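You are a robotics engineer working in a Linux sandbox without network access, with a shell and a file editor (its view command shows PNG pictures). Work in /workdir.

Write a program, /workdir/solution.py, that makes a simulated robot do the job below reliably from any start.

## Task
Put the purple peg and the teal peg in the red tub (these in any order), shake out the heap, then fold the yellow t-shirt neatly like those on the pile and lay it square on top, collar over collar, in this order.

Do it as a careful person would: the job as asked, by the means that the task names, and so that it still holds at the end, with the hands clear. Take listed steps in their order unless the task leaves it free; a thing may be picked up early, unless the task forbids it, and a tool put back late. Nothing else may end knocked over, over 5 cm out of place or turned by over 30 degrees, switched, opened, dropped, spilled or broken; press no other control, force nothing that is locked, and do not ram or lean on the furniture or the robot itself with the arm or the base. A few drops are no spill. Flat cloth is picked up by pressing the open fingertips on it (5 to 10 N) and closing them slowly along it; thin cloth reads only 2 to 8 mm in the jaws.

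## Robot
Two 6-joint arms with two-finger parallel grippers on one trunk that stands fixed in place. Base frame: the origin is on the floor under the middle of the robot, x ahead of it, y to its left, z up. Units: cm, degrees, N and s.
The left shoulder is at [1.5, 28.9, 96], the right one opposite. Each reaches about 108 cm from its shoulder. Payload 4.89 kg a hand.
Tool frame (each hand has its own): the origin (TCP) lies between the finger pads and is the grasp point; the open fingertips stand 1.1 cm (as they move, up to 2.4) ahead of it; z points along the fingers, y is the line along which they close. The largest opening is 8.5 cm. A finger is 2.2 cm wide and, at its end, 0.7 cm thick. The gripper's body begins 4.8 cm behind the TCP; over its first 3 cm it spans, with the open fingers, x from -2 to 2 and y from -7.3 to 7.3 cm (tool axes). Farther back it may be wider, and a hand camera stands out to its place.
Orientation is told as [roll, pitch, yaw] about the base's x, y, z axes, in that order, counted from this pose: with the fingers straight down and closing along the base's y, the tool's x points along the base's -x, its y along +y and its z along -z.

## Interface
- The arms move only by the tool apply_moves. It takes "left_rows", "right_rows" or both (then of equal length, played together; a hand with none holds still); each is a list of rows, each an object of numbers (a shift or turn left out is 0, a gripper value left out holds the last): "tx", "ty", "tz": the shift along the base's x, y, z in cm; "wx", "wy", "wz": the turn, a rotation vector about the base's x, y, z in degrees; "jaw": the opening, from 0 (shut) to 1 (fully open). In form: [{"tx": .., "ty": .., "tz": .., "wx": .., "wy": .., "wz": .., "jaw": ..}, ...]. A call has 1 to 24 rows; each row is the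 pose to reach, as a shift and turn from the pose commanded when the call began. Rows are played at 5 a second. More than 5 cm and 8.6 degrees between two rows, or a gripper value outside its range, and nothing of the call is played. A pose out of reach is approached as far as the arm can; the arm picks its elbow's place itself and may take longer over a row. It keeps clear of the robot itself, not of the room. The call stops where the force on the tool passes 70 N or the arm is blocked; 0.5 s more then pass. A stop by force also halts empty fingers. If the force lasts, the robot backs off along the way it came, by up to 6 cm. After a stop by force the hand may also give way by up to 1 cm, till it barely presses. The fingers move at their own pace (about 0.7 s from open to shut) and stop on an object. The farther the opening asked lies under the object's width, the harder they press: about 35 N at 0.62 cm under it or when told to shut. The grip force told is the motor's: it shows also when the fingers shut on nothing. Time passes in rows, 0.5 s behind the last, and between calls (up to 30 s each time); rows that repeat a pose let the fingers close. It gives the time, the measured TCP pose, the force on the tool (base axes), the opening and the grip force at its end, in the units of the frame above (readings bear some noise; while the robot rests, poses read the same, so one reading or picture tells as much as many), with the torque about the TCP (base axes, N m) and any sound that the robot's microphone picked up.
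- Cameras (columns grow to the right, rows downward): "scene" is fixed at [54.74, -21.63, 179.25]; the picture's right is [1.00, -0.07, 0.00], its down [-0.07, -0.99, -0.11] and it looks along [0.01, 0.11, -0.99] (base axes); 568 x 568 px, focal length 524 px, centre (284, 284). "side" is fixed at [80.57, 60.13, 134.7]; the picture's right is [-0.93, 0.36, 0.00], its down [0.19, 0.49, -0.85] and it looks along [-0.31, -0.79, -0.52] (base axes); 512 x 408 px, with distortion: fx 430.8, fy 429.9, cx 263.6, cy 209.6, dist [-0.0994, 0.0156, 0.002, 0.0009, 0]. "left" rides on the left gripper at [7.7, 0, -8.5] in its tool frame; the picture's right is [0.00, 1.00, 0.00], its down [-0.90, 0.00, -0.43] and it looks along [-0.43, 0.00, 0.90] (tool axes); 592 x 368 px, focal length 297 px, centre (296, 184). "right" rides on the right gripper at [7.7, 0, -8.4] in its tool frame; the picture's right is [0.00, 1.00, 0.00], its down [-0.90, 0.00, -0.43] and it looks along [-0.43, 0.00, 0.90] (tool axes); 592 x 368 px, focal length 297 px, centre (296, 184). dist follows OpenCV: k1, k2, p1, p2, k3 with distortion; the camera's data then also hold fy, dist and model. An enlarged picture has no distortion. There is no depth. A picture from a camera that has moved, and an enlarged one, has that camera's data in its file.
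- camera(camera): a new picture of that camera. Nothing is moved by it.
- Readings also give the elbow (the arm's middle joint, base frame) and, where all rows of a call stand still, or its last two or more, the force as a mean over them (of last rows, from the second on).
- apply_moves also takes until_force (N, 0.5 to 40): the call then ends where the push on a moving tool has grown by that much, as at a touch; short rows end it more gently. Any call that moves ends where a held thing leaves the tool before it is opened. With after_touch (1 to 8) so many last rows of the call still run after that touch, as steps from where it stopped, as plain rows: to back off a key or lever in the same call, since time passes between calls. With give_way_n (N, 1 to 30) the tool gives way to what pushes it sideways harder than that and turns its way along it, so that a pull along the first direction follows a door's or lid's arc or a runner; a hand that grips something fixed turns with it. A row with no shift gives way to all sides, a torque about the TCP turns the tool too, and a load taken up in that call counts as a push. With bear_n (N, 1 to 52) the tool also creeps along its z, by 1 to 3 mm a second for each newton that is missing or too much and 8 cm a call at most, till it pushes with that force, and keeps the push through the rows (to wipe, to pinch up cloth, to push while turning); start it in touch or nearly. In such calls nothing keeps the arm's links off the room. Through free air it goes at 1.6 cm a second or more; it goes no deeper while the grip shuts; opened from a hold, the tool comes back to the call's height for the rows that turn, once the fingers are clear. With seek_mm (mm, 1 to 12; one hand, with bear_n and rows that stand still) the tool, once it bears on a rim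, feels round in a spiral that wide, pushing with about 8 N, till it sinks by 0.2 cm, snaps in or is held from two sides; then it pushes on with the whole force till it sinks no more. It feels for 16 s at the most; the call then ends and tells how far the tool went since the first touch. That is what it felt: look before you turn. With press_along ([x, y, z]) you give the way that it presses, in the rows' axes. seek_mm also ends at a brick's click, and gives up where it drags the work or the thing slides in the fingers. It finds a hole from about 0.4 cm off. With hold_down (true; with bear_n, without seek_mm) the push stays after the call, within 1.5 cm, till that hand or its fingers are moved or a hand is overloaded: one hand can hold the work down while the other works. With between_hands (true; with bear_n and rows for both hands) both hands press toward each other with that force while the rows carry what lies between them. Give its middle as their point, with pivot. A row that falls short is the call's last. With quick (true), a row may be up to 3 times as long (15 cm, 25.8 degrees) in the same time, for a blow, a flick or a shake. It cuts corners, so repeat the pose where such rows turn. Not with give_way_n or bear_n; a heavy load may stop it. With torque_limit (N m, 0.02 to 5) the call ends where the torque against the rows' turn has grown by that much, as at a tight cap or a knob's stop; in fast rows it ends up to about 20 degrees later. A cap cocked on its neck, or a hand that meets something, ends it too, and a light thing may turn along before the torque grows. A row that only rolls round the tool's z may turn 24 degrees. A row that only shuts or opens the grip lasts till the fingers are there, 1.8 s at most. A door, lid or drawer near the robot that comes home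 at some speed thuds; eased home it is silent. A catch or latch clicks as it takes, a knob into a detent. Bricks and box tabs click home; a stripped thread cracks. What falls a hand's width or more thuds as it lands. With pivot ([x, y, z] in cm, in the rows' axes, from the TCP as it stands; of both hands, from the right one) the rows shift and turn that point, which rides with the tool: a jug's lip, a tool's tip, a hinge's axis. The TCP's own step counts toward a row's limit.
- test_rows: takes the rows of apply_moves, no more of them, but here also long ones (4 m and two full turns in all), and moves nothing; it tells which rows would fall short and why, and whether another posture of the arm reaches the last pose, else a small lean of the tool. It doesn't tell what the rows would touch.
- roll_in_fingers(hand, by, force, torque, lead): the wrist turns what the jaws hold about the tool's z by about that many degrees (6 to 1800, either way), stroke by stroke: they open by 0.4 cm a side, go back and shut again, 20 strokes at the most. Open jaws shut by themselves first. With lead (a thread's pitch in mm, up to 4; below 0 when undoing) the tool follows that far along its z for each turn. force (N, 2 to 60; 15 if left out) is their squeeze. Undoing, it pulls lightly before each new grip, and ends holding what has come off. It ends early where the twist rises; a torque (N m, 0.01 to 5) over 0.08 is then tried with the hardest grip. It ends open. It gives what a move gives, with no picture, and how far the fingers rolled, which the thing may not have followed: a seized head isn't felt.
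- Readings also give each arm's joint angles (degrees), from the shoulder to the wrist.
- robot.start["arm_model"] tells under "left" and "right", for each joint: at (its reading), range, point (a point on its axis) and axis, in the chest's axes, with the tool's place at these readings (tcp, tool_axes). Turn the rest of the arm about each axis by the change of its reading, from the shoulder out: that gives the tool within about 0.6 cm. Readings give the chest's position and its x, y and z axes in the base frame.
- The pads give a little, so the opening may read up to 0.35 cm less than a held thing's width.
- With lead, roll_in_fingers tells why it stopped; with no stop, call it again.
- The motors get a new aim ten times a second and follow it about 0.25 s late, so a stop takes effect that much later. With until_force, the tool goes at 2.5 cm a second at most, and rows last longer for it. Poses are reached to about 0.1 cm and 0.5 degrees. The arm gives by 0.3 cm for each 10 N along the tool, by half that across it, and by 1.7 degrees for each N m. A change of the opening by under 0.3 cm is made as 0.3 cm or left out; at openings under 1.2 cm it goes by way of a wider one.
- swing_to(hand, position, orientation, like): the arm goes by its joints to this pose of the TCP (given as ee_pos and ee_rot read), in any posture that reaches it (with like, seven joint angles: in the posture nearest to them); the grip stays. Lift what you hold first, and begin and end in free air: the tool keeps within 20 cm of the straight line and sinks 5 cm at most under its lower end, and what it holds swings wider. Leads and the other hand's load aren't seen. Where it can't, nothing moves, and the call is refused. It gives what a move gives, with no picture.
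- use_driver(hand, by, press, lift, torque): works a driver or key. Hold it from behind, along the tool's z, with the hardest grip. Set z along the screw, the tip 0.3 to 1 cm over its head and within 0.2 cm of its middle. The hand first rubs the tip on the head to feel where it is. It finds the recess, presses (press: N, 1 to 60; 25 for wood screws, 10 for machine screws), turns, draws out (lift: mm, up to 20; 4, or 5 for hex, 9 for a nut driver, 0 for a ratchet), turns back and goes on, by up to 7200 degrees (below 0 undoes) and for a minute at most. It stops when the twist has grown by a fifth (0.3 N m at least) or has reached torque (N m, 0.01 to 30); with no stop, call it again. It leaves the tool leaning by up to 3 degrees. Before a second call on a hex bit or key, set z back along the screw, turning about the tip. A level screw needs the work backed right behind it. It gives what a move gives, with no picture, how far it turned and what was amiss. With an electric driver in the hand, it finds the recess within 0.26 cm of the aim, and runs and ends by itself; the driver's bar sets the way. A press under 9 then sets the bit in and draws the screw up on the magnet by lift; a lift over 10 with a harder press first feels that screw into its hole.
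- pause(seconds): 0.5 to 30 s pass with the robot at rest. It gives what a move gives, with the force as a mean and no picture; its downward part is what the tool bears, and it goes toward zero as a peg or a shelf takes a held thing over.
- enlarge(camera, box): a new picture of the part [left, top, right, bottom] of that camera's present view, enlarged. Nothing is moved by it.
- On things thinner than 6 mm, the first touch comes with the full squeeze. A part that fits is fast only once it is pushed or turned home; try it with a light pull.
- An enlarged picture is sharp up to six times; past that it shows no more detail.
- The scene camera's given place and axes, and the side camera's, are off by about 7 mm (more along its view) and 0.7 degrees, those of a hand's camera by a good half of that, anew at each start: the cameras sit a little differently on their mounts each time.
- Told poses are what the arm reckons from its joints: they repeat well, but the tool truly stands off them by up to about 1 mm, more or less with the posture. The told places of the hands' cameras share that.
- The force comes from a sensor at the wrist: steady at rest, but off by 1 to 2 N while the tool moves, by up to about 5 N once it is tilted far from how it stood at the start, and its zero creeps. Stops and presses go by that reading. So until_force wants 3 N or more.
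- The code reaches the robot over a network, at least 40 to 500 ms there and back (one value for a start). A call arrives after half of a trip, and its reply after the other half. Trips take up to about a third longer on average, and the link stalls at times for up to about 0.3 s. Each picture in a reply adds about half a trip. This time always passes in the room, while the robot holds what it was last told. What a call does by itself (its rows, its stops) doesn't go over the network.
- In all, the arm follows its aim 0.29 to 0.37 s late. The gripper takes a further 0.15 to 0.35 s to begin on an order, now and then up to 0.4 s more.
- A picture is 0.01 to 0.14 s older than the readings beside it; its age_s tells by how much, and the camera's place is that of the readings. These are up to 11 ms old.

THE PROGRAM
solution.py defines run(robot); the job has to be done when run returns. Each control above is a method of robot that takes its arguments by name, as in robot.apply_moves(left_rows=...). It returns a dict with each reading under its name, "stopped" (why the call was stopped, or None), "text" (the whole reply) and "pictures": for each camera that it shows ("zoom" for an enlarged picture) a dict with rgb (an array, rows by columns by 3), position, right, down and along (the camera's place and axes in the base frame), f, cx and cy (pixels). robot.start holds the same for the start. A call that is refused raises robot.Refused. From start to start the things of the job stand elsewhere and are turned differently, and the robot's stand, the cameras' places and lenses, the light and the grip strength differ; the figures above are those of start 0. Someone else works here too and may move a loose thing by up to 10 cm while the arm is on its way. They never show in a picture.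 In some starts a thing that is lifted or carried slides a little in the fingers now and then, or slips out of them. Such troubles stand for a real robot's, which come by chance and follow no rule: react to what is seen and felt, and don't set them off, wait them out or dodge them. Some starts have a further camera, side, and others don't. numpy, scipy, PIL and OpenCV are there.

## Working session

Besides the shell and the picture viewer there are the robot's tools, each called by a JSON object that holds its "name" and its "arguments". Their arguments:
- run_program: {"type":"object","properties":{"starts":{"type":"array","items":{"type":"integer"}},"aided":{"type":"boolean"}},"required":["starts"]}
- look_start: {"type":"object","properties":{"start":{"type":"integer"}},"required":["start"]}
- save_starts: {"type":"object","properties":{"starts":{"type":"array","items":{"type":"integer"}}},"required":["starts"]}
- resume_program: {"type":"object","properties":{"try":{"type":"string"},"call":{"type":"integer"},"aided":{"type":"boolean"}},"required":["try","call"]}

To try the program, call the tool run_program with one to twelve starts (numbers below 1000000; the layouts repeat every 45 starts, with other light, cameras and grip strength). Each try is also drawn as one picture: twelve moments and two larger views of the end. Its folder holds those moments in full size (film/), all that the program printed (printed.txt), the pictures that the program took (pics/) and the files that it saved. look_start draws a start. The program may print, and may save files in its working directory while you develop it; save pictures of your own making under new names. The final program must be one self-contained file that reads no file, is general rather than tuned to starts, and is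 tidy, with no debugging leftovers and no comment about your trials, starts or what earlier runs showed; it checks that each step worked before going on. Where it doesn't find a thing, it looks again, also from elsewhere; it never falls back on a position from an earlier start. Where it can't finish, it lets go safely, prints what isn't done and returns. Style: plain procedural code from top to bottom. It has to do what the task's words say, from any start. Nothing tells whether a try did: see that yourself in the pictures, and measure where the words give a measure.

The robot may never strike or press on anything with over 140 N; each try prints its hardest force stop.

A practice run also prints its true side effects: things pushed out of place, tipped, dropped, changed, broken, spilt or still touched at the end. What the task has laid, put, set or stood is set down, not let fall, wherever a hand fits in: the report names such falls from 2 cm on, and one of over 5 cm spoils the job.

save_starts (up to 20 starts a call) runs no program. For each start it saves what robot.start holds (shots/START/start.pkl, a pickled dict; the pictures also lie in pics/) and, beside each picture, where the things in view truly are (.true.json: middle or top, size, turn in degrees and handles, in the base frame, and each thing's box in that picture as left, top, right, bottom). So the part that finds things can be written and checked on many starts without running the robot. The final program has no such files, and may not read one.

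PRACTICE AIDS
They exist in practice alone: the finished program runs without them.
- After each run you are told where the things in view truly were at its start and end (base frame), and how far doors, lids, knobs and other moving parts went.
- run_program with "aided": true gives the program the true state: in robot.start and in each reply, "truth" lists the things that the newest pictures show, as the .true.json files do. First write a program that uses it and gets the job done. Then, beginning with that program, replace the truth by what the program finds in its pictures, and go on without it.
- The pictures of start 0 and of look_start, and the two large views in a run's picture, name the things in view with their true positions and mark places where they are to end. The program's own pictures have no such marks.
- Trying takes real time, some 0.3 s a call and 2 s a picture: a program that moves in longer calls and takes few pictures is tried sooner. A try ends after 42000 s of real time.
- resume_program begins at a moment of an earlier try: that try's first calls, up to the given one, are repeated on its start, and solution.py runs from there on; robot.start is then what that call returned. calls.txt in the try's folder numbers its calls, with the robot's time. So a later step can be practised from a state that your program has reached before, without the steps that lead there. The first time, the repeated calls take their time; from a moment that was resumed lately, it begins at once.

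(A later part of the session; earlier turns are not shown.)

```bash
cd /workdir; cat src/p/1_head.py src/p/2_arm.py
```

```text
"""Put two pegs in a tub, then shake out a t-shirt, fold it and lay it on a pile.

Units are cm, degrees and N, in the robot's base frame. The pose of a hand is the
vector [x, y, z, yaw, lean_x, lean_y, opening]: where its shut fingertips are, its
roll about the fingers, which way and how far the fingers lean from straight down,
and the gap between the jaws.
"""
import cv2
import numpy as np
from scipy import ndimage
from scipy.spatial.transform import Rotation

HANDS = ("left", "right")
SIDE = {"left": 1, "right": -1}
FULL_OPENING = 8.5
FINGER_LENGTH = 2.4          # from the TCP to the shut fingertips
FINGERS_DOWN = np.diag([-1.0, 1.0, -1.0])

# The arms: the foot of each, the link lengths, and how far the wrist may be from the foot.
ARM_FOOT = {"left": np.array([6.0, 42.0, 96.0]), "right": np.array([6.0, -42.0, 96.0])}
UPPER_ARM, FOREARM, WRIST_OFFSET, WRIST_LINK, TOOL_LENGTH = 42.5, 39.2, 13.4, 10.0, 26.6
MAX_STRETCH = 80.4
MAX_ROLL = 165.0
MAX_REACH = 105.5            # of the fingertips, near the table

# Balls that cover an arm. Each row: the share of the upper arm and of the forearm, then cm
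# inward, along the wrist link, and along the tool's z, x and y, and last the radius.
BALLS = np.array(
    [[share, 0, 13.8, 0, 0, 0, 0, 9.5] for share in (0.5, 0.75, 1)]
    + [[1, 0, 1, 0, 0, 0, 0, 9.0]]
    + [[1, share, 1, 0, 0, 0, 0, 5.5] for share in (0.25, 0.45, 0.65, 0.85)]
    + [[1, 1, inward, 0, 0, 0, 0, 4.5] for inward in (-1, 6)]
    + [[1, 1, 13.4, link, 0, 0, 0, 5.7] for link in (-3, 1, 5)]
    + [[1, 1, 13.4, 10, along, 0, 0, 4.5] for along in (-3, 0.5, 4, 8, 12, 15.5)]
    + [[1, 1, 13.4, 10, 15.7, 7.7, 0, 3.3]]
    + [[1, 1, 13.4, 10, 18.8, 0, jaw, 2.7] for jaw in (-1, 1)]
    + [[1, 1, 13.4, 10, 24.4, 0, jaw, 1.0] for jaw in (-0.75, 0.75)])
LOW_BALLS = slice(6, None)   # those that can come near the table

# The map of the table top, indexed by x and y.
CELL = 0.25
MAP_CORNER = np.array([20.0, -85.0])
MAP = np.stack(np.meshgrid(np.arange(480), np.arange(600), indexing="ij"), -1) * CELL + MAP_CORNER

CRUISE = 15.0                # height over the table at which empty hands cross it
RIM_OVERHANG = 2.5           # how far the rim of a tall thing may stand out over its foot
ELBOW_ROOM = 5.5             # and how far a pinching hand wants to be from that rim
HELD_WIDTH = 0.08            # shut jaws that read more than this hold something
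THICKEST_CLOTH = 1.9         # and cloth reads less than this

HEAP_OPENING = 5.5
EDGE_OPENING = 4.2
FOLD_OPENING = 5.0
EDGE_CLEARANCE = 1.5         # how far outside a cloth's edge the outer finger comes down
EDGE_BITE = EDGE_OPENING - EDGE_CLEARANCE
EDGE_FOLLOW = 0.7
SLEEVE_DROP = 28.0           # how far the shirt hangs down from its sleeves
HEM_DROP = 39.5              # and from its hem
SWING_REACH = 36.0           # how far past the hem's place the hands swing
FOLD_SLACK = 0.5
FOLD_ARCH = 0.8
FOLD_LEAN = 12.0
SIZE_MARGIN = 1.0            # a folded shirt measures this much more than its outline shows
HALF_SHIFT = 0.8
FLIP_DRAG = 3.0
FLIP_LEAN = 15.0
CORNER_TWIST = 0.0
DRAG_LIFT = 3.5
DRAG_SPREAD = 8.0            # the mean distance of a folded shirt's friction from its middle

state = {}


class Mishap(Exception):
    """A step went wrong in a way that a new attempt may mend."""


class Missed(Mishap):
    """A pinch failed and left the shirt much as it lay."""


class GiveUp(Exception):
    """The job cannot be finished."""


# ---------------------------------------------------------------- plane geometry

def heading(angle):
    return np.array([np.cos(np.radians(angle)), np.sin(np.radians(angle))])


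def angle_of(vector):
    return np.degrees(np.arctan2(vector[1], vector[0]))


def left_of(vector):
    return np.array([-vector[1], vector[0]])


def axes_of(axis):
    """The rows that turn (ahead, to the left) along this axis into x and y."""
    return np.array([axis, left_of(axis)])


def unit(vector):
    return vector / (np.linalg.norm(vector, axis=-1, keepdims=True) + 1e-9)


def wrap(angle, period=360.0):
    return (angle + period / 2) % period - period / 2


def cells(mask):
    return MAP[mask]


def map_value(layer, points):
    index = np.rint((np.asarray(points)[..., :2] - MAP_CORNER) / CELL).astype(int)
    return layer[np.clip(index[..., 0], 0, layer.shape[0] - 1), np.clip(index[..., 1], 0, layer.shape[1] - 1)]


def farthest(points, direction):
    """The middle of the few points that lie farthest in this direction."""
    along = points @ direction
    return points[along > along.max() - 0.35].mean(0)


def rectangle(points):
    """The smallest rectangle round the points: middle, long axis, length and width."""
    middle, (first, second), angle = cv2.minAreaRect(points.astype(np.float32))
    axis = heading(angle if first >= second else angle + 90)
    return {"middle": np.array(middle), "axis": axis, "length": max(first, second), "width": min(first, second)}


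def outline(points, outward, stations):
    """How far the points reach outward at each station along the direction to its left."""
    along, across = points @ outward, points @ left_of(outward)
    return np.array([along[abs(across - station) < 0.5].max(initial=-1e3) for station in stations])


def edge_line(points, outward, one_end, other_end):
    """The straight edge on the outward side, between two points: a point of it and its normal."""
    stations = np.linspace(one_end @ left_of(outward), other_end @ left_of(outward), 33)
    reach = outline(points, outward, stations)
    along = stations - stations[16]
    slope = np.median((reach[16:] - reach[:17]) / (along[16:] - along[:17]))
    offset = np.median(reach - slope * along)
    on_line = abs(reach - offset - slope * along) < 0.5
    if on_line.sum() > 12:
        slope, offset = np.polyfit(along[on_line], reach[on_line], 1)
    return offset * outward + stations[16] * left_of(outward), unit(outward - slope * left_of(outward))


# ---------------------------------------------------------------- the arms

def pose(place, height, yaw, lean=(0, 0), opening=0.0):
    """A pose at a height over the table."""
    return np.array([place[0], place[1], state["table"] + height, yaw, lean[0], lean[1], opening], float)


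def shifted(start, by=(0, 0), up=0.0, opening=None):
    moved = start + np.array([by[0], by[1], up, 0, 0, 0, 0])
    if opening is not None:
        moved[6] = opening
    return moved


def tool_axes(poses):
    zero = np.zeros(len(poses))
    lean = Rotation.from_rotvec(np.radians(np.column_stack([poses[:, 5], -poses[:, 4], zero])))
    roll = Rotation.from_rotvec(np.radians(np.column_stack([zero, zero, poses[:, 3]])))
    return (lean * roll).as_matrix() @ FINGERS_DOWN


def finger_shortening(opening):
    """How far the fingertips draw back as the jaws open."""
    return 5.7 - np.sqrt(5.7 ** 2 - (opening / 2 - 0.5) ** 2)


def turned_pose(tips, turn, near_yaw, opening):
    """The pose of a hand that is turned so from pointing straight down."""
    fingers = turn.apply([0, 0, -1])
    lean = unit(fingers[:2]) * np.degrees(np.arccos(np.clip(-fingers[2], -1, 1)))
    roll = Rotation.from_rotvec(np.radians([lean[1], -lean[0], 0])).inv() * turn
    return np.array([*tips, near_yaw + wrap(np.degrees(roll.as_rotvec()[2]) - near_yaw), *lean, opening])


def measured_pose(hand, near_yaw):
    reply = state["reply"]
    turn = Rotation.from_euler("xyz", reply[hand + "_ee_rot"], degrees=True)
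    tips = reply[hand + "_ee_pos"] + turn.apply([0, 0, -FINGER_LENGTH])
    return turned_pose(tips, turn, near_yaw, min(reply[hand + "_width"], FULL_OPENING))


def arm_balls(hand, poses):
    """For each pose: the middles of the balls that cover the arm, and by how many cm it is
    out of reach or too near the table and the things on it."""
    axes = tool_axes(poses)
    fingers = axes[:, :, 2]
    flange = poses[:, :3] - TOOL_LENGTH * fingers - ARM_FOOT[hand]
    distance = np.maximum(np.hypot(flange[:, 0], flange[:, 1]), WRIST_OFFSET)
    bearing = np.arctan2(flange[:, 1], flange[:, 0]) + SIDE[hand] * np.arcsin(WRIST_OFFSET / distance)
    normal = np.column_stack([-np.sin(bearing), np.cos(bearing), 0 * bearing])
    inward = -SIDE[hand] * normal
    link = unit(np.cross(fingers, normal))
    wrist = flange - WRIST_LINK * link - WRIST_OFFSET * inward
    stretch = np.linalg.norm(wrist, axis=1, keepdims=True)
    along = (UPPER_ARM ** 2 - FOREARM ** 2 + stretch ** 2) / (2 * stretch)
    elbow = unit(wrist) * along + np.cross(unit(wrist), normal) * np.sqrt(np.maximum(UPPER_ARM ** 2 - along ** 2, 0))
    knuckle = axes[:, :, 1] * (2.0 + 0.32 * poses[:, 6:])
    parts = np.stack([elbow, wrist - elbow, inward, link, fingers, axes[:, :, 0], knuckle], 1)
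    balls = ARM_FOOT[hand] + BALLS[:, :7] @ parts

    roll = np.arctan2((axes[:, :, 1] * link).sum(1), (axes[:, :, 1] * np.cross(link, fingers)).sum(1))
    strain = np.maximum(stretch[:, 0] - MAX_STRETCH, 0) * 3 + np.maximum(np.degrees(abs(roll)) - MAX_ROLL, 0)
    low = balls[:, LOW_BALLS]
    gap = np.full(low.shape[:2], 99.0)
    for height, distances in state["obstacles"]:
        above = np.maximum(low[..., 2] - state["table"] - height, 0)
        gap = np.minimum(gap, np.hypot(np.maximum(map_value(distances, low), 0), above))
    return balls, strain + np.maximum(BALLS[LOW_BALLS, 7] + 0.6 - gap, 0).max(1)


def within_reach(hand, places, radius=MAX_REACH):
    """The places, drawn toward the arm's foot where they lie too far from it."""
    offsets = places - ARM_FOOT[hand][:2]
    return ARM_FOOT[hand][:2] + offsets * np.minimum(radius / np.linalg.norm(offsets, axis=-1, keepdims=True), 1)


def overlap(balls, other_balls):
    """By how many cm the two arms come too near each other."""
    gaps = np.linalg.norm(balls[:, :, None] - other_balls[:, None], axis=-1) - BALLS[:, 7, None] - BALLS[:, 7]
    return np.maximum(-gaps.min((1, 2)), 0)


def choose(options):
    """From each hand's (poses, costs), the cheapest poses that are in reach and clear."""
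    wanted = list(options)
    options = {hand: options.get(hand, (state[hand][None], np.zeros(1))) for hand in HANDS}
    balls, costs, strains, best = {}, {}, {}, {}
    for hand, (poses, cost) in options.items():
        balls[hand], strains[hand] = arm_balls(hand, poses)
        costs[hand] = cost + 40 * strains[hand]
        best[hand] = costs[hand].argmin()
    for weight in (0.3, 1, 4, 30):
        if not overlap(*[balls[hand][best[hand]][None] for hand in HANDS])[0]:
            break
        for hand, other in (HANDS, HANDS[::-1]):
            few = np.argsort(costs[hand])[:250]
            best[hand] = few[(costs[hand][few] + weight * overlap(balls[hand][few], balls[other][best[other]][None])).argmin()]
    tight(options, balls, strains, best)  #dev
    return {hand: options[hand][0][best[hand]] for hand in wanted}


def leaning(wish, before=None):
    """Options for choose: the wished pose with any lean, the nearer the wish and the pose before the cheaper."""
    steps = np.arange(-70, 71, 5.0)
    poses = np.tile(wish, (len(steps) ** 2, 1))
    poses[:, 4:6] += np.stack(np.meshgrid(steps, steps), -1).reshape(-1, 2)
    poses = poses[np.hypot(poses[:, 4], poses[:, 5]) <= 75]
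    cost = ((poses[:, 4:6] - wish[4:6]) ** 2).sum(1) / 400
    if before is not None:
        cost += ((poses[:, 4:6] - before[4:6]) ** 2).sum(1) / 600
    return poses, cost


def pitched(place, yaws, opening):
    """Options for choose: poses with both fingertips on the table, the more upright the cheaper."""
    poses = np.array([pose(place + 0.6 * np.sin(np.radians(2 * pitch)) * heading(yaw), 1.1 * abs(np.sin(np.radians(pitch))),
                           yaw, pitch * heading(yaw), opening) for yaw in yaws for pitch in range(-44, 61, 4)])
    return poses, (poses[:, 4:6] ** 2).sum(1) / 400 + (wrap(poses[:, 3] - yaws[0], 180) / 15) ** 2


def with_leans(wishes):
    """A run of wished poses, each given the lean that keeps it in reach and clear."""
    goals, before = [], state
    for wish in wishes:
        before = choose({hand: leaning(wish[hand], before.get(hand)) for hand in wish})
        goals.append(before)
    return goals


def tcp_and_turn(poses):
    axes = tool_axes(poses)
    return poses[:, :3] - FINGER_LENGTH * axes[:, :, 2], Rotation.from_matrix(axes)


def rows_through(goals, pace=4.5):
    """Each hand's poses, one for each row, on straight legs through the goals."""
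    now = {hand: state[hand] for hand in HANDS if any(hand in goal for goal in goals)}
    rows = {hand: [] for hand in now}
    for goal in goals:
        count = 1
        for hand in goal:
            places, turns = tcp_and_turn(np.linspace(now[hand], goal[hand], 9))
            step = np.linalg.norm(np.diff(places, axis=0), axis=1).max() / pace
            turn = np.degrees((turns[1:] * turns[:-1].inv()).magnitude()).max() / 8.2
            count = max(count, int(np.ceil(8 * max(step, turn))))
        for hand in now:
            leg = np.linspace(now[hand], goal.get(hand, now[hand]), count + 1)[1:]
            leg[:, 6] = leg[-1, 6]
            rows[hand] += list(leg)
            now[hand] = leg[-1]
    return {hand: np.array(poses) for hand, poses in rows.items()}


def play(rows, **options):
    """Plays the rows. Returns why they ended early, or None."""
    for first in range(0, len(next(iter(rows.values()))), 24):
        arguments = {}
        for hand in rows:
            poses = np.vstack([state[hand], rows[hand][first:first + 24]])
            places, turns = tcp_and_turn(poses)
            steps = np.hstack([places[1:] - places[0], np.degrees((turns[1:] * turns[0].inv()).as_rotvec())])
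            arguments[hand + "_rows"] = [dict(zip(("tx", "ty", "tz", "wx", "wy", "wz"), step)) for step in steps.tolist()]
            for row, was, opening in zip(arguments[hand + "_rows"], poses[:, 6], poses[1:, 6]):
                if opening != was:
                    row["jaw"] = float(opening / FULL_OPENING)
            state[hand] = poses[-1]
        reply = state["reply"] = state["robot"].apply_moves(**arguments, **options)
        brief(reply, len(poses) - 1, options)  #dev
        reached = {hand: measured_pose(hand, state[hand][3]) for hand in rows}
        trouble = reply["stopped"]
        if not trouble and any(np.linalg.norm(reached[hand][:3] - state[hand][:3]) > 1.5 for hand in rows):
            trouble = "a hand fell short of its goal"
        if trouble:
            for hand in rows:
                gripping = state[hand][6] < 1.4 and reached[hand][6] < 2.4
                state[hand] = shifted(reached[hand], opening=state[hand][6] if gripping else None)
            return trouble
    return None


def move(*goals, pace=4.5):
    trouble = play(rows_through(goals, pace))
    if trouble:
        raise Mishap(trouble)


def tightness(rows):
    """The worst want of reach or room along the rows, in cm."""
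    shapes = [arm_balls(hand, rows.get(hand, state[hand][None])) for hand in HANDS]
    return (overlap(shapes[0][0], shapes[1][0]) + shapes[0][1] + shapes[1][1]).max()


def parked(hand):
    return np.array([52, 36 * SIDE[hand], state["table"] + 38, 0, 0, 0, state[hand][6]])


def raised(poses):
    """The poses lifted to the height at which hands cross the table."""
    return choose({hand: leaning(shifted(low, up=max(state["table"] + CRUISE - low[2], 0))) for hand, low in poses.items()})


def travel(goal):
    """Takes hands up, across the table and down to the goal, by a way that keeps the arms apart."""
    start, above = raised({hand: state[hand] for hand in goal}), raised(goal)
    ways = [[above]]
    for hand in goal:
        ways += [[{hand: above[hand]}, above], [{**above, hand: parked(hand)}, above]]
    ways.append([{hand: parked(hand) for hand in goal}, above])
    ways = [distinct([start, *way, goal]) for way in ways]
    if ways[0]:
        move(*min(ways, key=lambda way: round(tightness(rows_through(way)), 1) + 0.01 * len(way)))


def distinct(goals):
    """The goals without those that change nothing."""
    now, kept = {hand: state[hand] for hand in HANDS}, []
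    for goal in goals:
        if any(abs(goal[hand] - now[hand]).max() > 0.01 for hand in goal):
            kept.append(goal)
            now.update(goal)
    return kept


def feel(above, depth):
    """Lowers the shut right hand from a pose until it touches. Returns the height of what it touched."""
    travel({"left": parked("left"), "right": above})
    if not play(rows_through([{"right": shifted(above, up=-depth)}], 2.0), until_force=4):
        raise GiveUp("nothing was felt where a top was seen")
    touched = state["right"][2] - 0.7 * np.sin(np.radians(np.hypot(*above[4:6])))
    move({"right": above})
    return touched


def holds(hand):
    return state[hand][6] < 1.4 and state["reply"][hand + "_width"] > HELD_WIDTH


def hold_cloth(hands):
    return all(holds(hand) and state["reply"][hand + "_width"] < THICKEST_CLOTH for hand in hands)


def check_grip(hands):
    if not hold_cloth(hands):
        raise Mishap("the cloth slipped out of the fingers")
```

```bash
cd /workdir; cat src/p/3_see.py src/p/4_pegs.py
```

```text
# ---------------------------------------------------------------- seeing

def tints(rgb):
    """Redness, yellowness and brightness of each pixel, as logarithms relative to the table's wood."""
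    level = np.log(cv2.GaussianBlur(rgb.astype(np.float32), (0, 0), 0.7) + 6)
    tint = np.dstack([level[..., 0] - level[..., 1], level[..., 1] - level[..., 2], level[..., 1]])
    wood = (abs(tint[..., 0] - 0.2) < 0.15) & (abs(tint[..., 1] - 0.35) < 0.16) & (tint[..., 2] > 4.6)
    return tint - (np.median(tint[wood], 0) if wood.mean() > 0.01 else np.float32([0.17, 0.32, 5.15]))


def coloured(tint, colour):
    red, yellow, bright = np.moveaxis(tint, -1, 0)
    if colour == "wood":
        return (abs(red) < 0.16) & (yellow > -0.115) & (yellow < 0.25) & (bright > -0.9)
    if colour == "yellow":
        return (abs(red) < 0.25) & (yellow >= 0.25) & (bright > -1.8)
    if colour == "red":
        return (red > 0.36) & (yellow > -0.4) & (bright > -2.2)
    if colour == "purple":
        return (red > 0.0) & (yellow < -0.62) & (bright > -1.8)
    if colour == "teal":
        return (red < -0.68) & (yellow > -0.48) & (bright > -1.0)
    if colour == "blue":
        return (red < -0.28) & (yellow < -0.42) & (bright > -1.3)
    return (abs(red) < 0.3) & (yellow < -0.15) & (bright > -0.3)


def photograph(hand):
    """A picture from a hand's camera, with its tints. The part that the fingers may hide is blanked."""
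    picture = dict(state["robot"].camera(camera=hand)["pictures"][hand])
    keep(hand, picture)  #dev
    picture["tint"] = tints(picture["rgb"])
    rows, columns = np.indices(picture["rgb"].shape[:2])
    between_fingers = (state["reply"][hand + "_width"] / 2 - 1.0) / 10.8
    low = (rows - picture["cy"]) / picture["f"] > 0.13
    picture["tint"][low & (abs(columns - picture["cx"]) / picture["f"] > between_fingers)] = np.nan
    return picture


def from_above(picture, height, every=1):
    """The picture's tints on the map, for things at this height over the table. Unseen cells are NaN."""
    places = MAP[::every, ::every]
    rays = np.dstack([places, np.full(places.shape[:2], state["table"] + height)]) - picture["position"]
    right, down, depth = np.moveaxis(rays @ np.column_stack([picture[axis] for axis in ("right", "down", "along")]), -1, 0)
    scale = picture["f"] / np.maximum(depth, 1e-3)
    columns, rows = np.clip(picture["cx"] + right * scale, -9, 9999), np.clip(picture["cy"] + down * scale, -9, 9999)
    return cv2.remap(picture["tint"], columns.astype(np.float32), rows.astype(np.float32), cv2.INTER_LINEAR,
                     borderValue=(np.nan,) * 3)


def blurred(layer, radius):
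    return cv2.GaussianBlur(layer.astype(np.float32), (0, 0), radius / CELL)


def agreed(views, colour, share=0.5):
    """The cells that have the colour in this share of the views that show them."""
    votes = blurred(sum(coloured(view, colour) for view in views), 0.35)
    return votes > share * blurred(sum(np.isfinite(view[..., 0]) for view in views), 0.35) + 1e-3


def distance_from(mask):
    return cv2.distanceTransform((~mask).astype(np.uint8), cv2.DIST_L2, 5) * CELL


def patches(mask, least_area):
    """The mask's connected patches with their holes filled, largest first."""
    contours = cv2.findContours(mask.astype(np.uint8), cv2.RETR_EXTERNAL, cv2.CHAIN_APPROX_SIMPLE)[0]
    contours = [contour for contour in contours if cv2.contourArea(contour) * CELL ** 2 >= least_area]
    return [cv2.drawContours(np.zeros(mask.shape, np.uint8), [contour], 0, 1, -1) > 0
            for contour in sorted(contours, key=cv2.contourArea, reverse=True)]


def hull(mask):
    corners = cv2.convexHull(cv2.findNonZero(mask.astype(np.uint8)))
    return cv2.fillConvexPoly(np.zeros(mask.shape, np.uint8), corners, 1) > 0


def viewpoints(place, height, direction, slant=25):
    """Options for choose: poses whose camera, at this height, looks at the place along a direction."""
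    poses = []
    slants = np.arange(slant, 56, 3.0)
    for each in slants:
        view = pose(place - height * np.tan(np.radians(each)) * heading(direction), height, direction,
                    (each - 16) * heading(direction), FULL_OPENING)
        view[:3] -= tool_axes(view[None])[0] @ [7.7, 0, -8.5 - FINGER_LENGTH]
        poses.append(view)
    return np.array(poses), (slants - slant) / 10


def look(place, height=58):
    """Pictures of the place from both hands."""
    travel(choose({hand: viewpoints(place, height, -33 * SIDE[hand]) for hand in HANDS}))
    return [photograph(hand) for hand in HANDS]


def map_table(pictures):
    """Notes the table top, the room that is free for cloth, and the things that the hands must clear."""
    views = [from_above(picture, 0) for picture in pictures]
    free = np.any([blurred(coloured(view, "wood") | coloured(view, "yellow"), 0.6) > 0.5 for view in views], 0)
    for shirt in patches(agreed(views, "yellow", 0.3), 60):
        free |= hull(shirt) & (distance_from(shirt) < 3)
    for tub in patches(agreed([from_above(picture, 2.8) for picture in pictures], "red", 0.3), 40):
        free &= ~tub
    largest = patches(free, 500)
    if not largest:
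        raise Mishap("the table is not in view")
    state["top"] = hull(largest[0])
    state["room"] = distance_from(~free) - distance_from(free)
    seen = np.any([np.isfinite(view[..., 0]) for view in views], 0)
    things = ~free & seen & (distance_from(~state["top"]) > 1.5)
    low = distance_from(agreed(views, "red", 0.3)) < 2.5
    middling = distance_from(agreed(views, "blue", 0.3)) < 6
    state["obstacles"] = [(0.0, distance_from(state["top"]))]
    state["elbow room"] = np.full(free.shape, 99.0)
    for height, part in ((3.2, things & low), (4.5, things & middling), (9.0, things & ~low & ~middling)):
        found = patches(part, 40)
        if found:
            distances = distance_from(np.any(found, 0))
            if height > 5:
                distances = state["elbow room"] = distances - RIM_OVERHANG
            state["obstacles"].append((height, distances))


def survey():
    """Finds the table, its height by sight and then by touch, and returns the middle of the work."""
    state["table"] = min(state[hand][2] for hand in HANDS) - 28
    travel({hand: np.array([46, 20 * SIDE[hand] - 4, 128, -15 * SIDE[hand], 5, -2 * SIDE[hand], FULL_OPENING])
            for hand in HANDS})
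    pictures = [photograph(hand) for hand in HANDS]
    heights, mismatch = np.arange(-22, 22, 0.5), []
    for height in heights:
        first, second = [from_above(picture, height, 3) for picture in pictures]
        both = np.isfinite(first[..., 0] + second[..., 0])
        differ = sum(coloured(first, colour) != coloured(second, colour) for colour in ("wood", "red", "purple", "teal"))
        mismatch.append(differ[both].mean() if both.any() else 9)
    state["table"] += heights[ndimage.gaussian_filter1d(np.array(mismatch), 1.5).argmin()]
    note("table by sight", state["table"])  #dev
    map_table(pictures)

    bare = np.all([~coloured(from_above(picture, 0), "yellow") for picture in pictures], 0) & (state["room"] > 0)
    ease = np.minimum(distance_from(~bare), 8) - 0.05 * np.linalg.norm(MAP - [65, -10], axis=-1)
    spot = MAP.reshape(-1, 2)[ease.argmax()]
    state["table"] = feel(pose(spot, 4, 0), 9)
    note("table by touch", state["table"], spot)  #dev
    map_table(pictures)
    return pictures


def find_shirt(pictures, height, share=0.5):
    """The shirt's cells on the map and the views that they were taken from."""
    views = [from_above(picture, height) for picture in pictures]
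    yellow = agreed(views, "yellow", share)
    yellow = distance_from(distance_from(yellow) > 0.8) > 0.8
    found = patches(yellow, 60)
    if not found:
        raise Mishap("the shirt is not in view")
    state["shirt"] = cells(found[0]).mean(0)
    return found[0], views


def with_print(shirt, views):
    """The shirt's cells with those of its print, which may lie along its edge."""
    painted = (agreed(views, "white", 0.6) | agreed(views, "teal", 0.6)) & (distance_from(~state["top"]) > 1)
    both = shirt | (painted & (distance_from(shirt) < 6))
    return patches(distance_from(distance_from(both) > 1.5) > 1.5, 60)[0]


def print_area(shirt, views, colours):
    """How many square cm of the shirt show these colours of its print."""
    inside = distance_from(~hull(shirt)) > 0.8
    return sum((agreed(views, colour, 0.4) & inside).sum() for colour in colours) * CELL ** 2


def measure_shirt(shirt, axis):
    """The frame of a shirt, spread or folded, whose collar lies along about this axis: the middle of its
    lower edge, its axis, the body's width and length, and how far it reaches out to either side."""
    points = cells(shirt)
    low, high = np.percentile(points @ axis, (1, 99))
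    high = min(low + 19, high - 3.5)
    edges = [edge_line(points, side * left_of(axis), (low + 2.5) * axis, high * axis) for side in (1, -1)]
    left = unit(edges[0][1] - edges[1][1])
    axis = -left_of(left)
    middle = (edges[0][0] + edges[1][0]) / 2
    width = (edges[0][0] - edges[1][0]) @ left
    origin = middle - np.median(outline(points - middle, -axis, np.linspace(-0.4, 0.4, 9) * width)) * axis
    length = np.sort(outline(points - origin, axis, np.arange(-8, 9, 2)))[-3]
    return {"origin": origin, "axis": axis, "width": width, "length": length, "middle": origin + length / 2 * axis,
            "sides": [((points - origin) @ (side * left)).max() for side in (1, -1)], "area": len(points) * CELL ** 2}


def find_pile(pictures):
    for picture in pictures:
        found = patches(coloured(from_above(picture, 3), "blue") & (distance_from(state["top"]) < 3), 60)
        if found:
            return {"middle": cells(found[0]).mean(0), "height": 4.0}
    return None


def pile_pictures():
    """Pictures of the pile from two sides."""
    place, pictures = state["pile"]["middle"], []
    for direction in (-42, 42):
        direction += angle_of(place - ARM_FOOT["right"][:2])
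        travel({"left": parked("left"), **choose({"right": viewpoints(place, 40, direction)})})
        pictures.append(photograph("right"))
    return pictures


def collar_end(pictures, folded, height):
    """The direction, along the rectangle of a folded shirt, of the end at which its collar shows."""
    brightness = np.nanmean([from_above(picture, height)[..., 2] for picture in pictures] + [MAP[..., 0] * 0], 0)
    detail = abs(blurred(brightness, 0.25) - blurred(brightness, 0.8))
    along = (MAP - folded["middle"]) @ folded["axis"]
    central = abs((MAP - folded["middle"]) @ left_of(folded["axis"])) < 5.5
    ahead, behind = [detail[central & (abs(end * along - folded["length"] / 2 + 4.7) < 2.3)].mean() for end in (1, -1)]
    note("collar detail", round(ahead, 4), round(behind, 4))  #dev
    return folded["axis"] * (1 if ahead > behind else -1)


def measure_pile(pictures, height):
    """The frame of the pile's top shirt."""
    views = [from_above(picture, height - 1.0) for picture in pictures]
    found = patches(agreed(views, "blue", 0.6) & (distance_from(state["top"]) < 5), 150)
    if not found:
        raise Mishap("the pile is not in view")
    axis = collar_end(pictures, rectangle(cells(found[0])), height - 0.5)
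    return {**measure_shirt(found[0], axis), "height": height}


def locate_pile():
    """Looks at the pile until it is found where it was expected. Returns the last pictures."""
    for _ in range(3):
        pictures = pile_pictures()
        before, state["pile"] = state["pile"], measure_pile(pictures, state["pile"]["height"])
        note("pile", state["pile"]); snap("pile")  #dev
        if np.linalg.norm(state["pile"]["middle"] - before["middle"]) < 5:
            break
    return pictures


def study_pile(pictures):
    """Finds the pile, feels its height and measures its top shirt."""
    state["pile"] = search(find_pile, pictures, "pile")
    pictures = locate_pile()
    spot = state["pile"]["middle"] - 3 * unit(state["pile"]["middle"] - ARM_FOOT["right"][:2])
    height = feel(choose({"right": leaning(pose(spot, 11, 90))})["right"], 10) - state["table"]
    state["pile"] = measure_pile(pictures, height)
    note("pile felt", state["pile"])  #dev


# ---------------------------------------------------------------- the pegs

def find_thing(pictures, colour, height, lengths, widths):
    """The rectangle of a thing of this colour and size on the table, or None."""
    for picture in pictures:
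        view = from_above(picture, height)
        mask = coloured(view, colour) & (distance_from(state["top"]) < lengths[0] / 2)
        for shirt in patches(coloured(view, "yellow"), 60):
            mask &= ~hull(shirt)
        for patch in patches(distance_from(distance_from(mask) > 0.5) > 0.5, 3):
            thing = rectangle(cells(patch))
            whole = np.isfinite(view[distance_from(patch) < 0.8]).all()
            if whole and lengths[0] < thing["length"] < lengths[1] and widths[0] < thing["width"] < widths[1]:
                return thing
    return None


def find_peg(pictures, colour):
    return find_thing(pictures, colour, 1.0, (6, 11.5), (0.8, 4.5))


def find_tub(pictures):
    return find_thing(pictures, "red", 2.6, (12, 19), (6.5, 13))


def search(finder, pictures, name):
    """What the finder makes of the pictures; failing that, of new ones from all over the table."""
    thing = finder(pictures)
    top = cells(state["top"])
    near = top[np.linalg.norm(top, axis=1) < 105].mean(0)
    for offset in ((0, 0), (-15, 0), (0, -22), (0, 22), (12, -10)):
        if thing is not None:
            break
        thing = finder(look(near + offset, 52))
    if thing is None:
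        raise GiveUp("the %s was not found" % name)
    return thing


def in_tub(peg, tub):
    offset = peg["middle"] - tub["middle"]
    return (abs(offset @ tub["axis"]) < tub["length"] / 2 - 2.5
            and abs(offset @ left_of(tub["axis"])) < tub["width"] / 2 - 0.8)


def nearer_hand(place):
    return min(HANDS, key=lambda hand: np.linalg.norm(place - ARM_FOOT[hand][:2]))


def home_in(hand, thing, finder, height, opening):
    """Hovers over a thing and looks again until it is found right below the hand."""
    other = HANDS[1 - HANDS.index(hand)]
    for _ in range(4):
        wish = pose(thing["middle"], height, wrap(angle_of(thing["axis"]), 180), opening=opening)
        travel({other: parked(other), **choose({hand: leaning(wish)})})
        seen = finder([photograph(hand)])
        if seen is None:
            travel(choose({hand: leaning(pose(thing["middle"] - [8, 0], 32, 0, opening=opening))}))
            seen = finder([photograph(hand)])
            if seen is None:
                break
        elif np.linalg.norm(seen["middle"] - thing["middle"]) < 2.5:
            return seen
        thing = seen
    raise Mishap("a thing is no longer where it was seen")


def put_peg_in_tub(colour, peg, tub, corner):
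    hand = nearer_hand(peg["middle"])
    peg = home_in(hand, peg, lambda pictures: find_peg(pictures, colour), 9, 5.5)
    note(colour, peg); snap("peg")  #dev
    yaw = state[hand][3] + wrap(angle_of(peg["axis"]) - state[hand][3], 180)
    grasp = shifted(choose({hand: pitched(peg["middle"], [yaw], 5.5)})[hand], up=0.3)
    move({hand: shifted(grasp, up=2.5)})
    if play(rows_through([{hand: grasp}], 1.0), until_force=8):
        raise Mishap("the fingers came down on something")
    move({hand: shifted(grasp, opening=1.3)})
    move({hand: shifted(state[hand], up=8)})
    if not 1.4 < state["reply"][hand + "_width"] < 2.4:
        raise Mishap("the peg is not in the fingers")

    tub = home_in(hand, tub, find_tub, 19, 1.3)
    note("tub", tub); snap("tub")  #dev
    axis = tub["axis"] * np.sign(tub["axis"] @ heading(state[hand][3]))
    spot = tub["middle"] + corner * (1.5 * left_of(axis) + 1.8 * axis)
    over = pose(spot, 4.5, state[hand][3] + wrap(angle_of(axis) - state[hand][3]), opening=1.3)
    move({hand: over})
    play(rows_through([{hand: shifted(over, up=-3.8)}], 1.0), until_force=5)
    if state[hand][2] - state["table"] > 3.0:
        raise Mishap("the peg does not go into the tub")
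    move({hand: shifted(state[hand], opening=2.6)})
    move({hand: shifted(over, up=14.5, opening=2.6)})
    return [photograph(hand)]


def put_pegs_in_tub(pictures):
    tub = search(find_tub, pictures, "red tub")
    pegs = {colour: search(lambda new: find_peg(new, colour), pictures, colour + " peg") for colour in ("purple", "teal")}
    for _ in range(6):
        outside = [colour for colour in pegs if not in_tub(pegs[colour], tub)]
        if not outside:
            return
        for colour in outside:
            try:
                put_peg_in_tub(colour, pegs[colour], tub, 1 if colour == "purple" else -1)
            except Mishap as mishap:
                note("MISHAP", mishap)  #dev
                let_go()
                break
        pictures = look(np.mean([tub["middle"]] * 2 + [peg["middle"] for peg in pegs.values()], 0), 52)
        tub = search(find_tub, pictures, "red tub")
        pegs = {colour: search(lambda new: find_peg(new, colour), pictures, colour + " peg") for colour in pegs}
        note("pegs", [in_tub(peg, tub) for peg in pegs.values()]); snap("pegs")  #dev
    raise GiveUp("a peg would not go into the tub")
```

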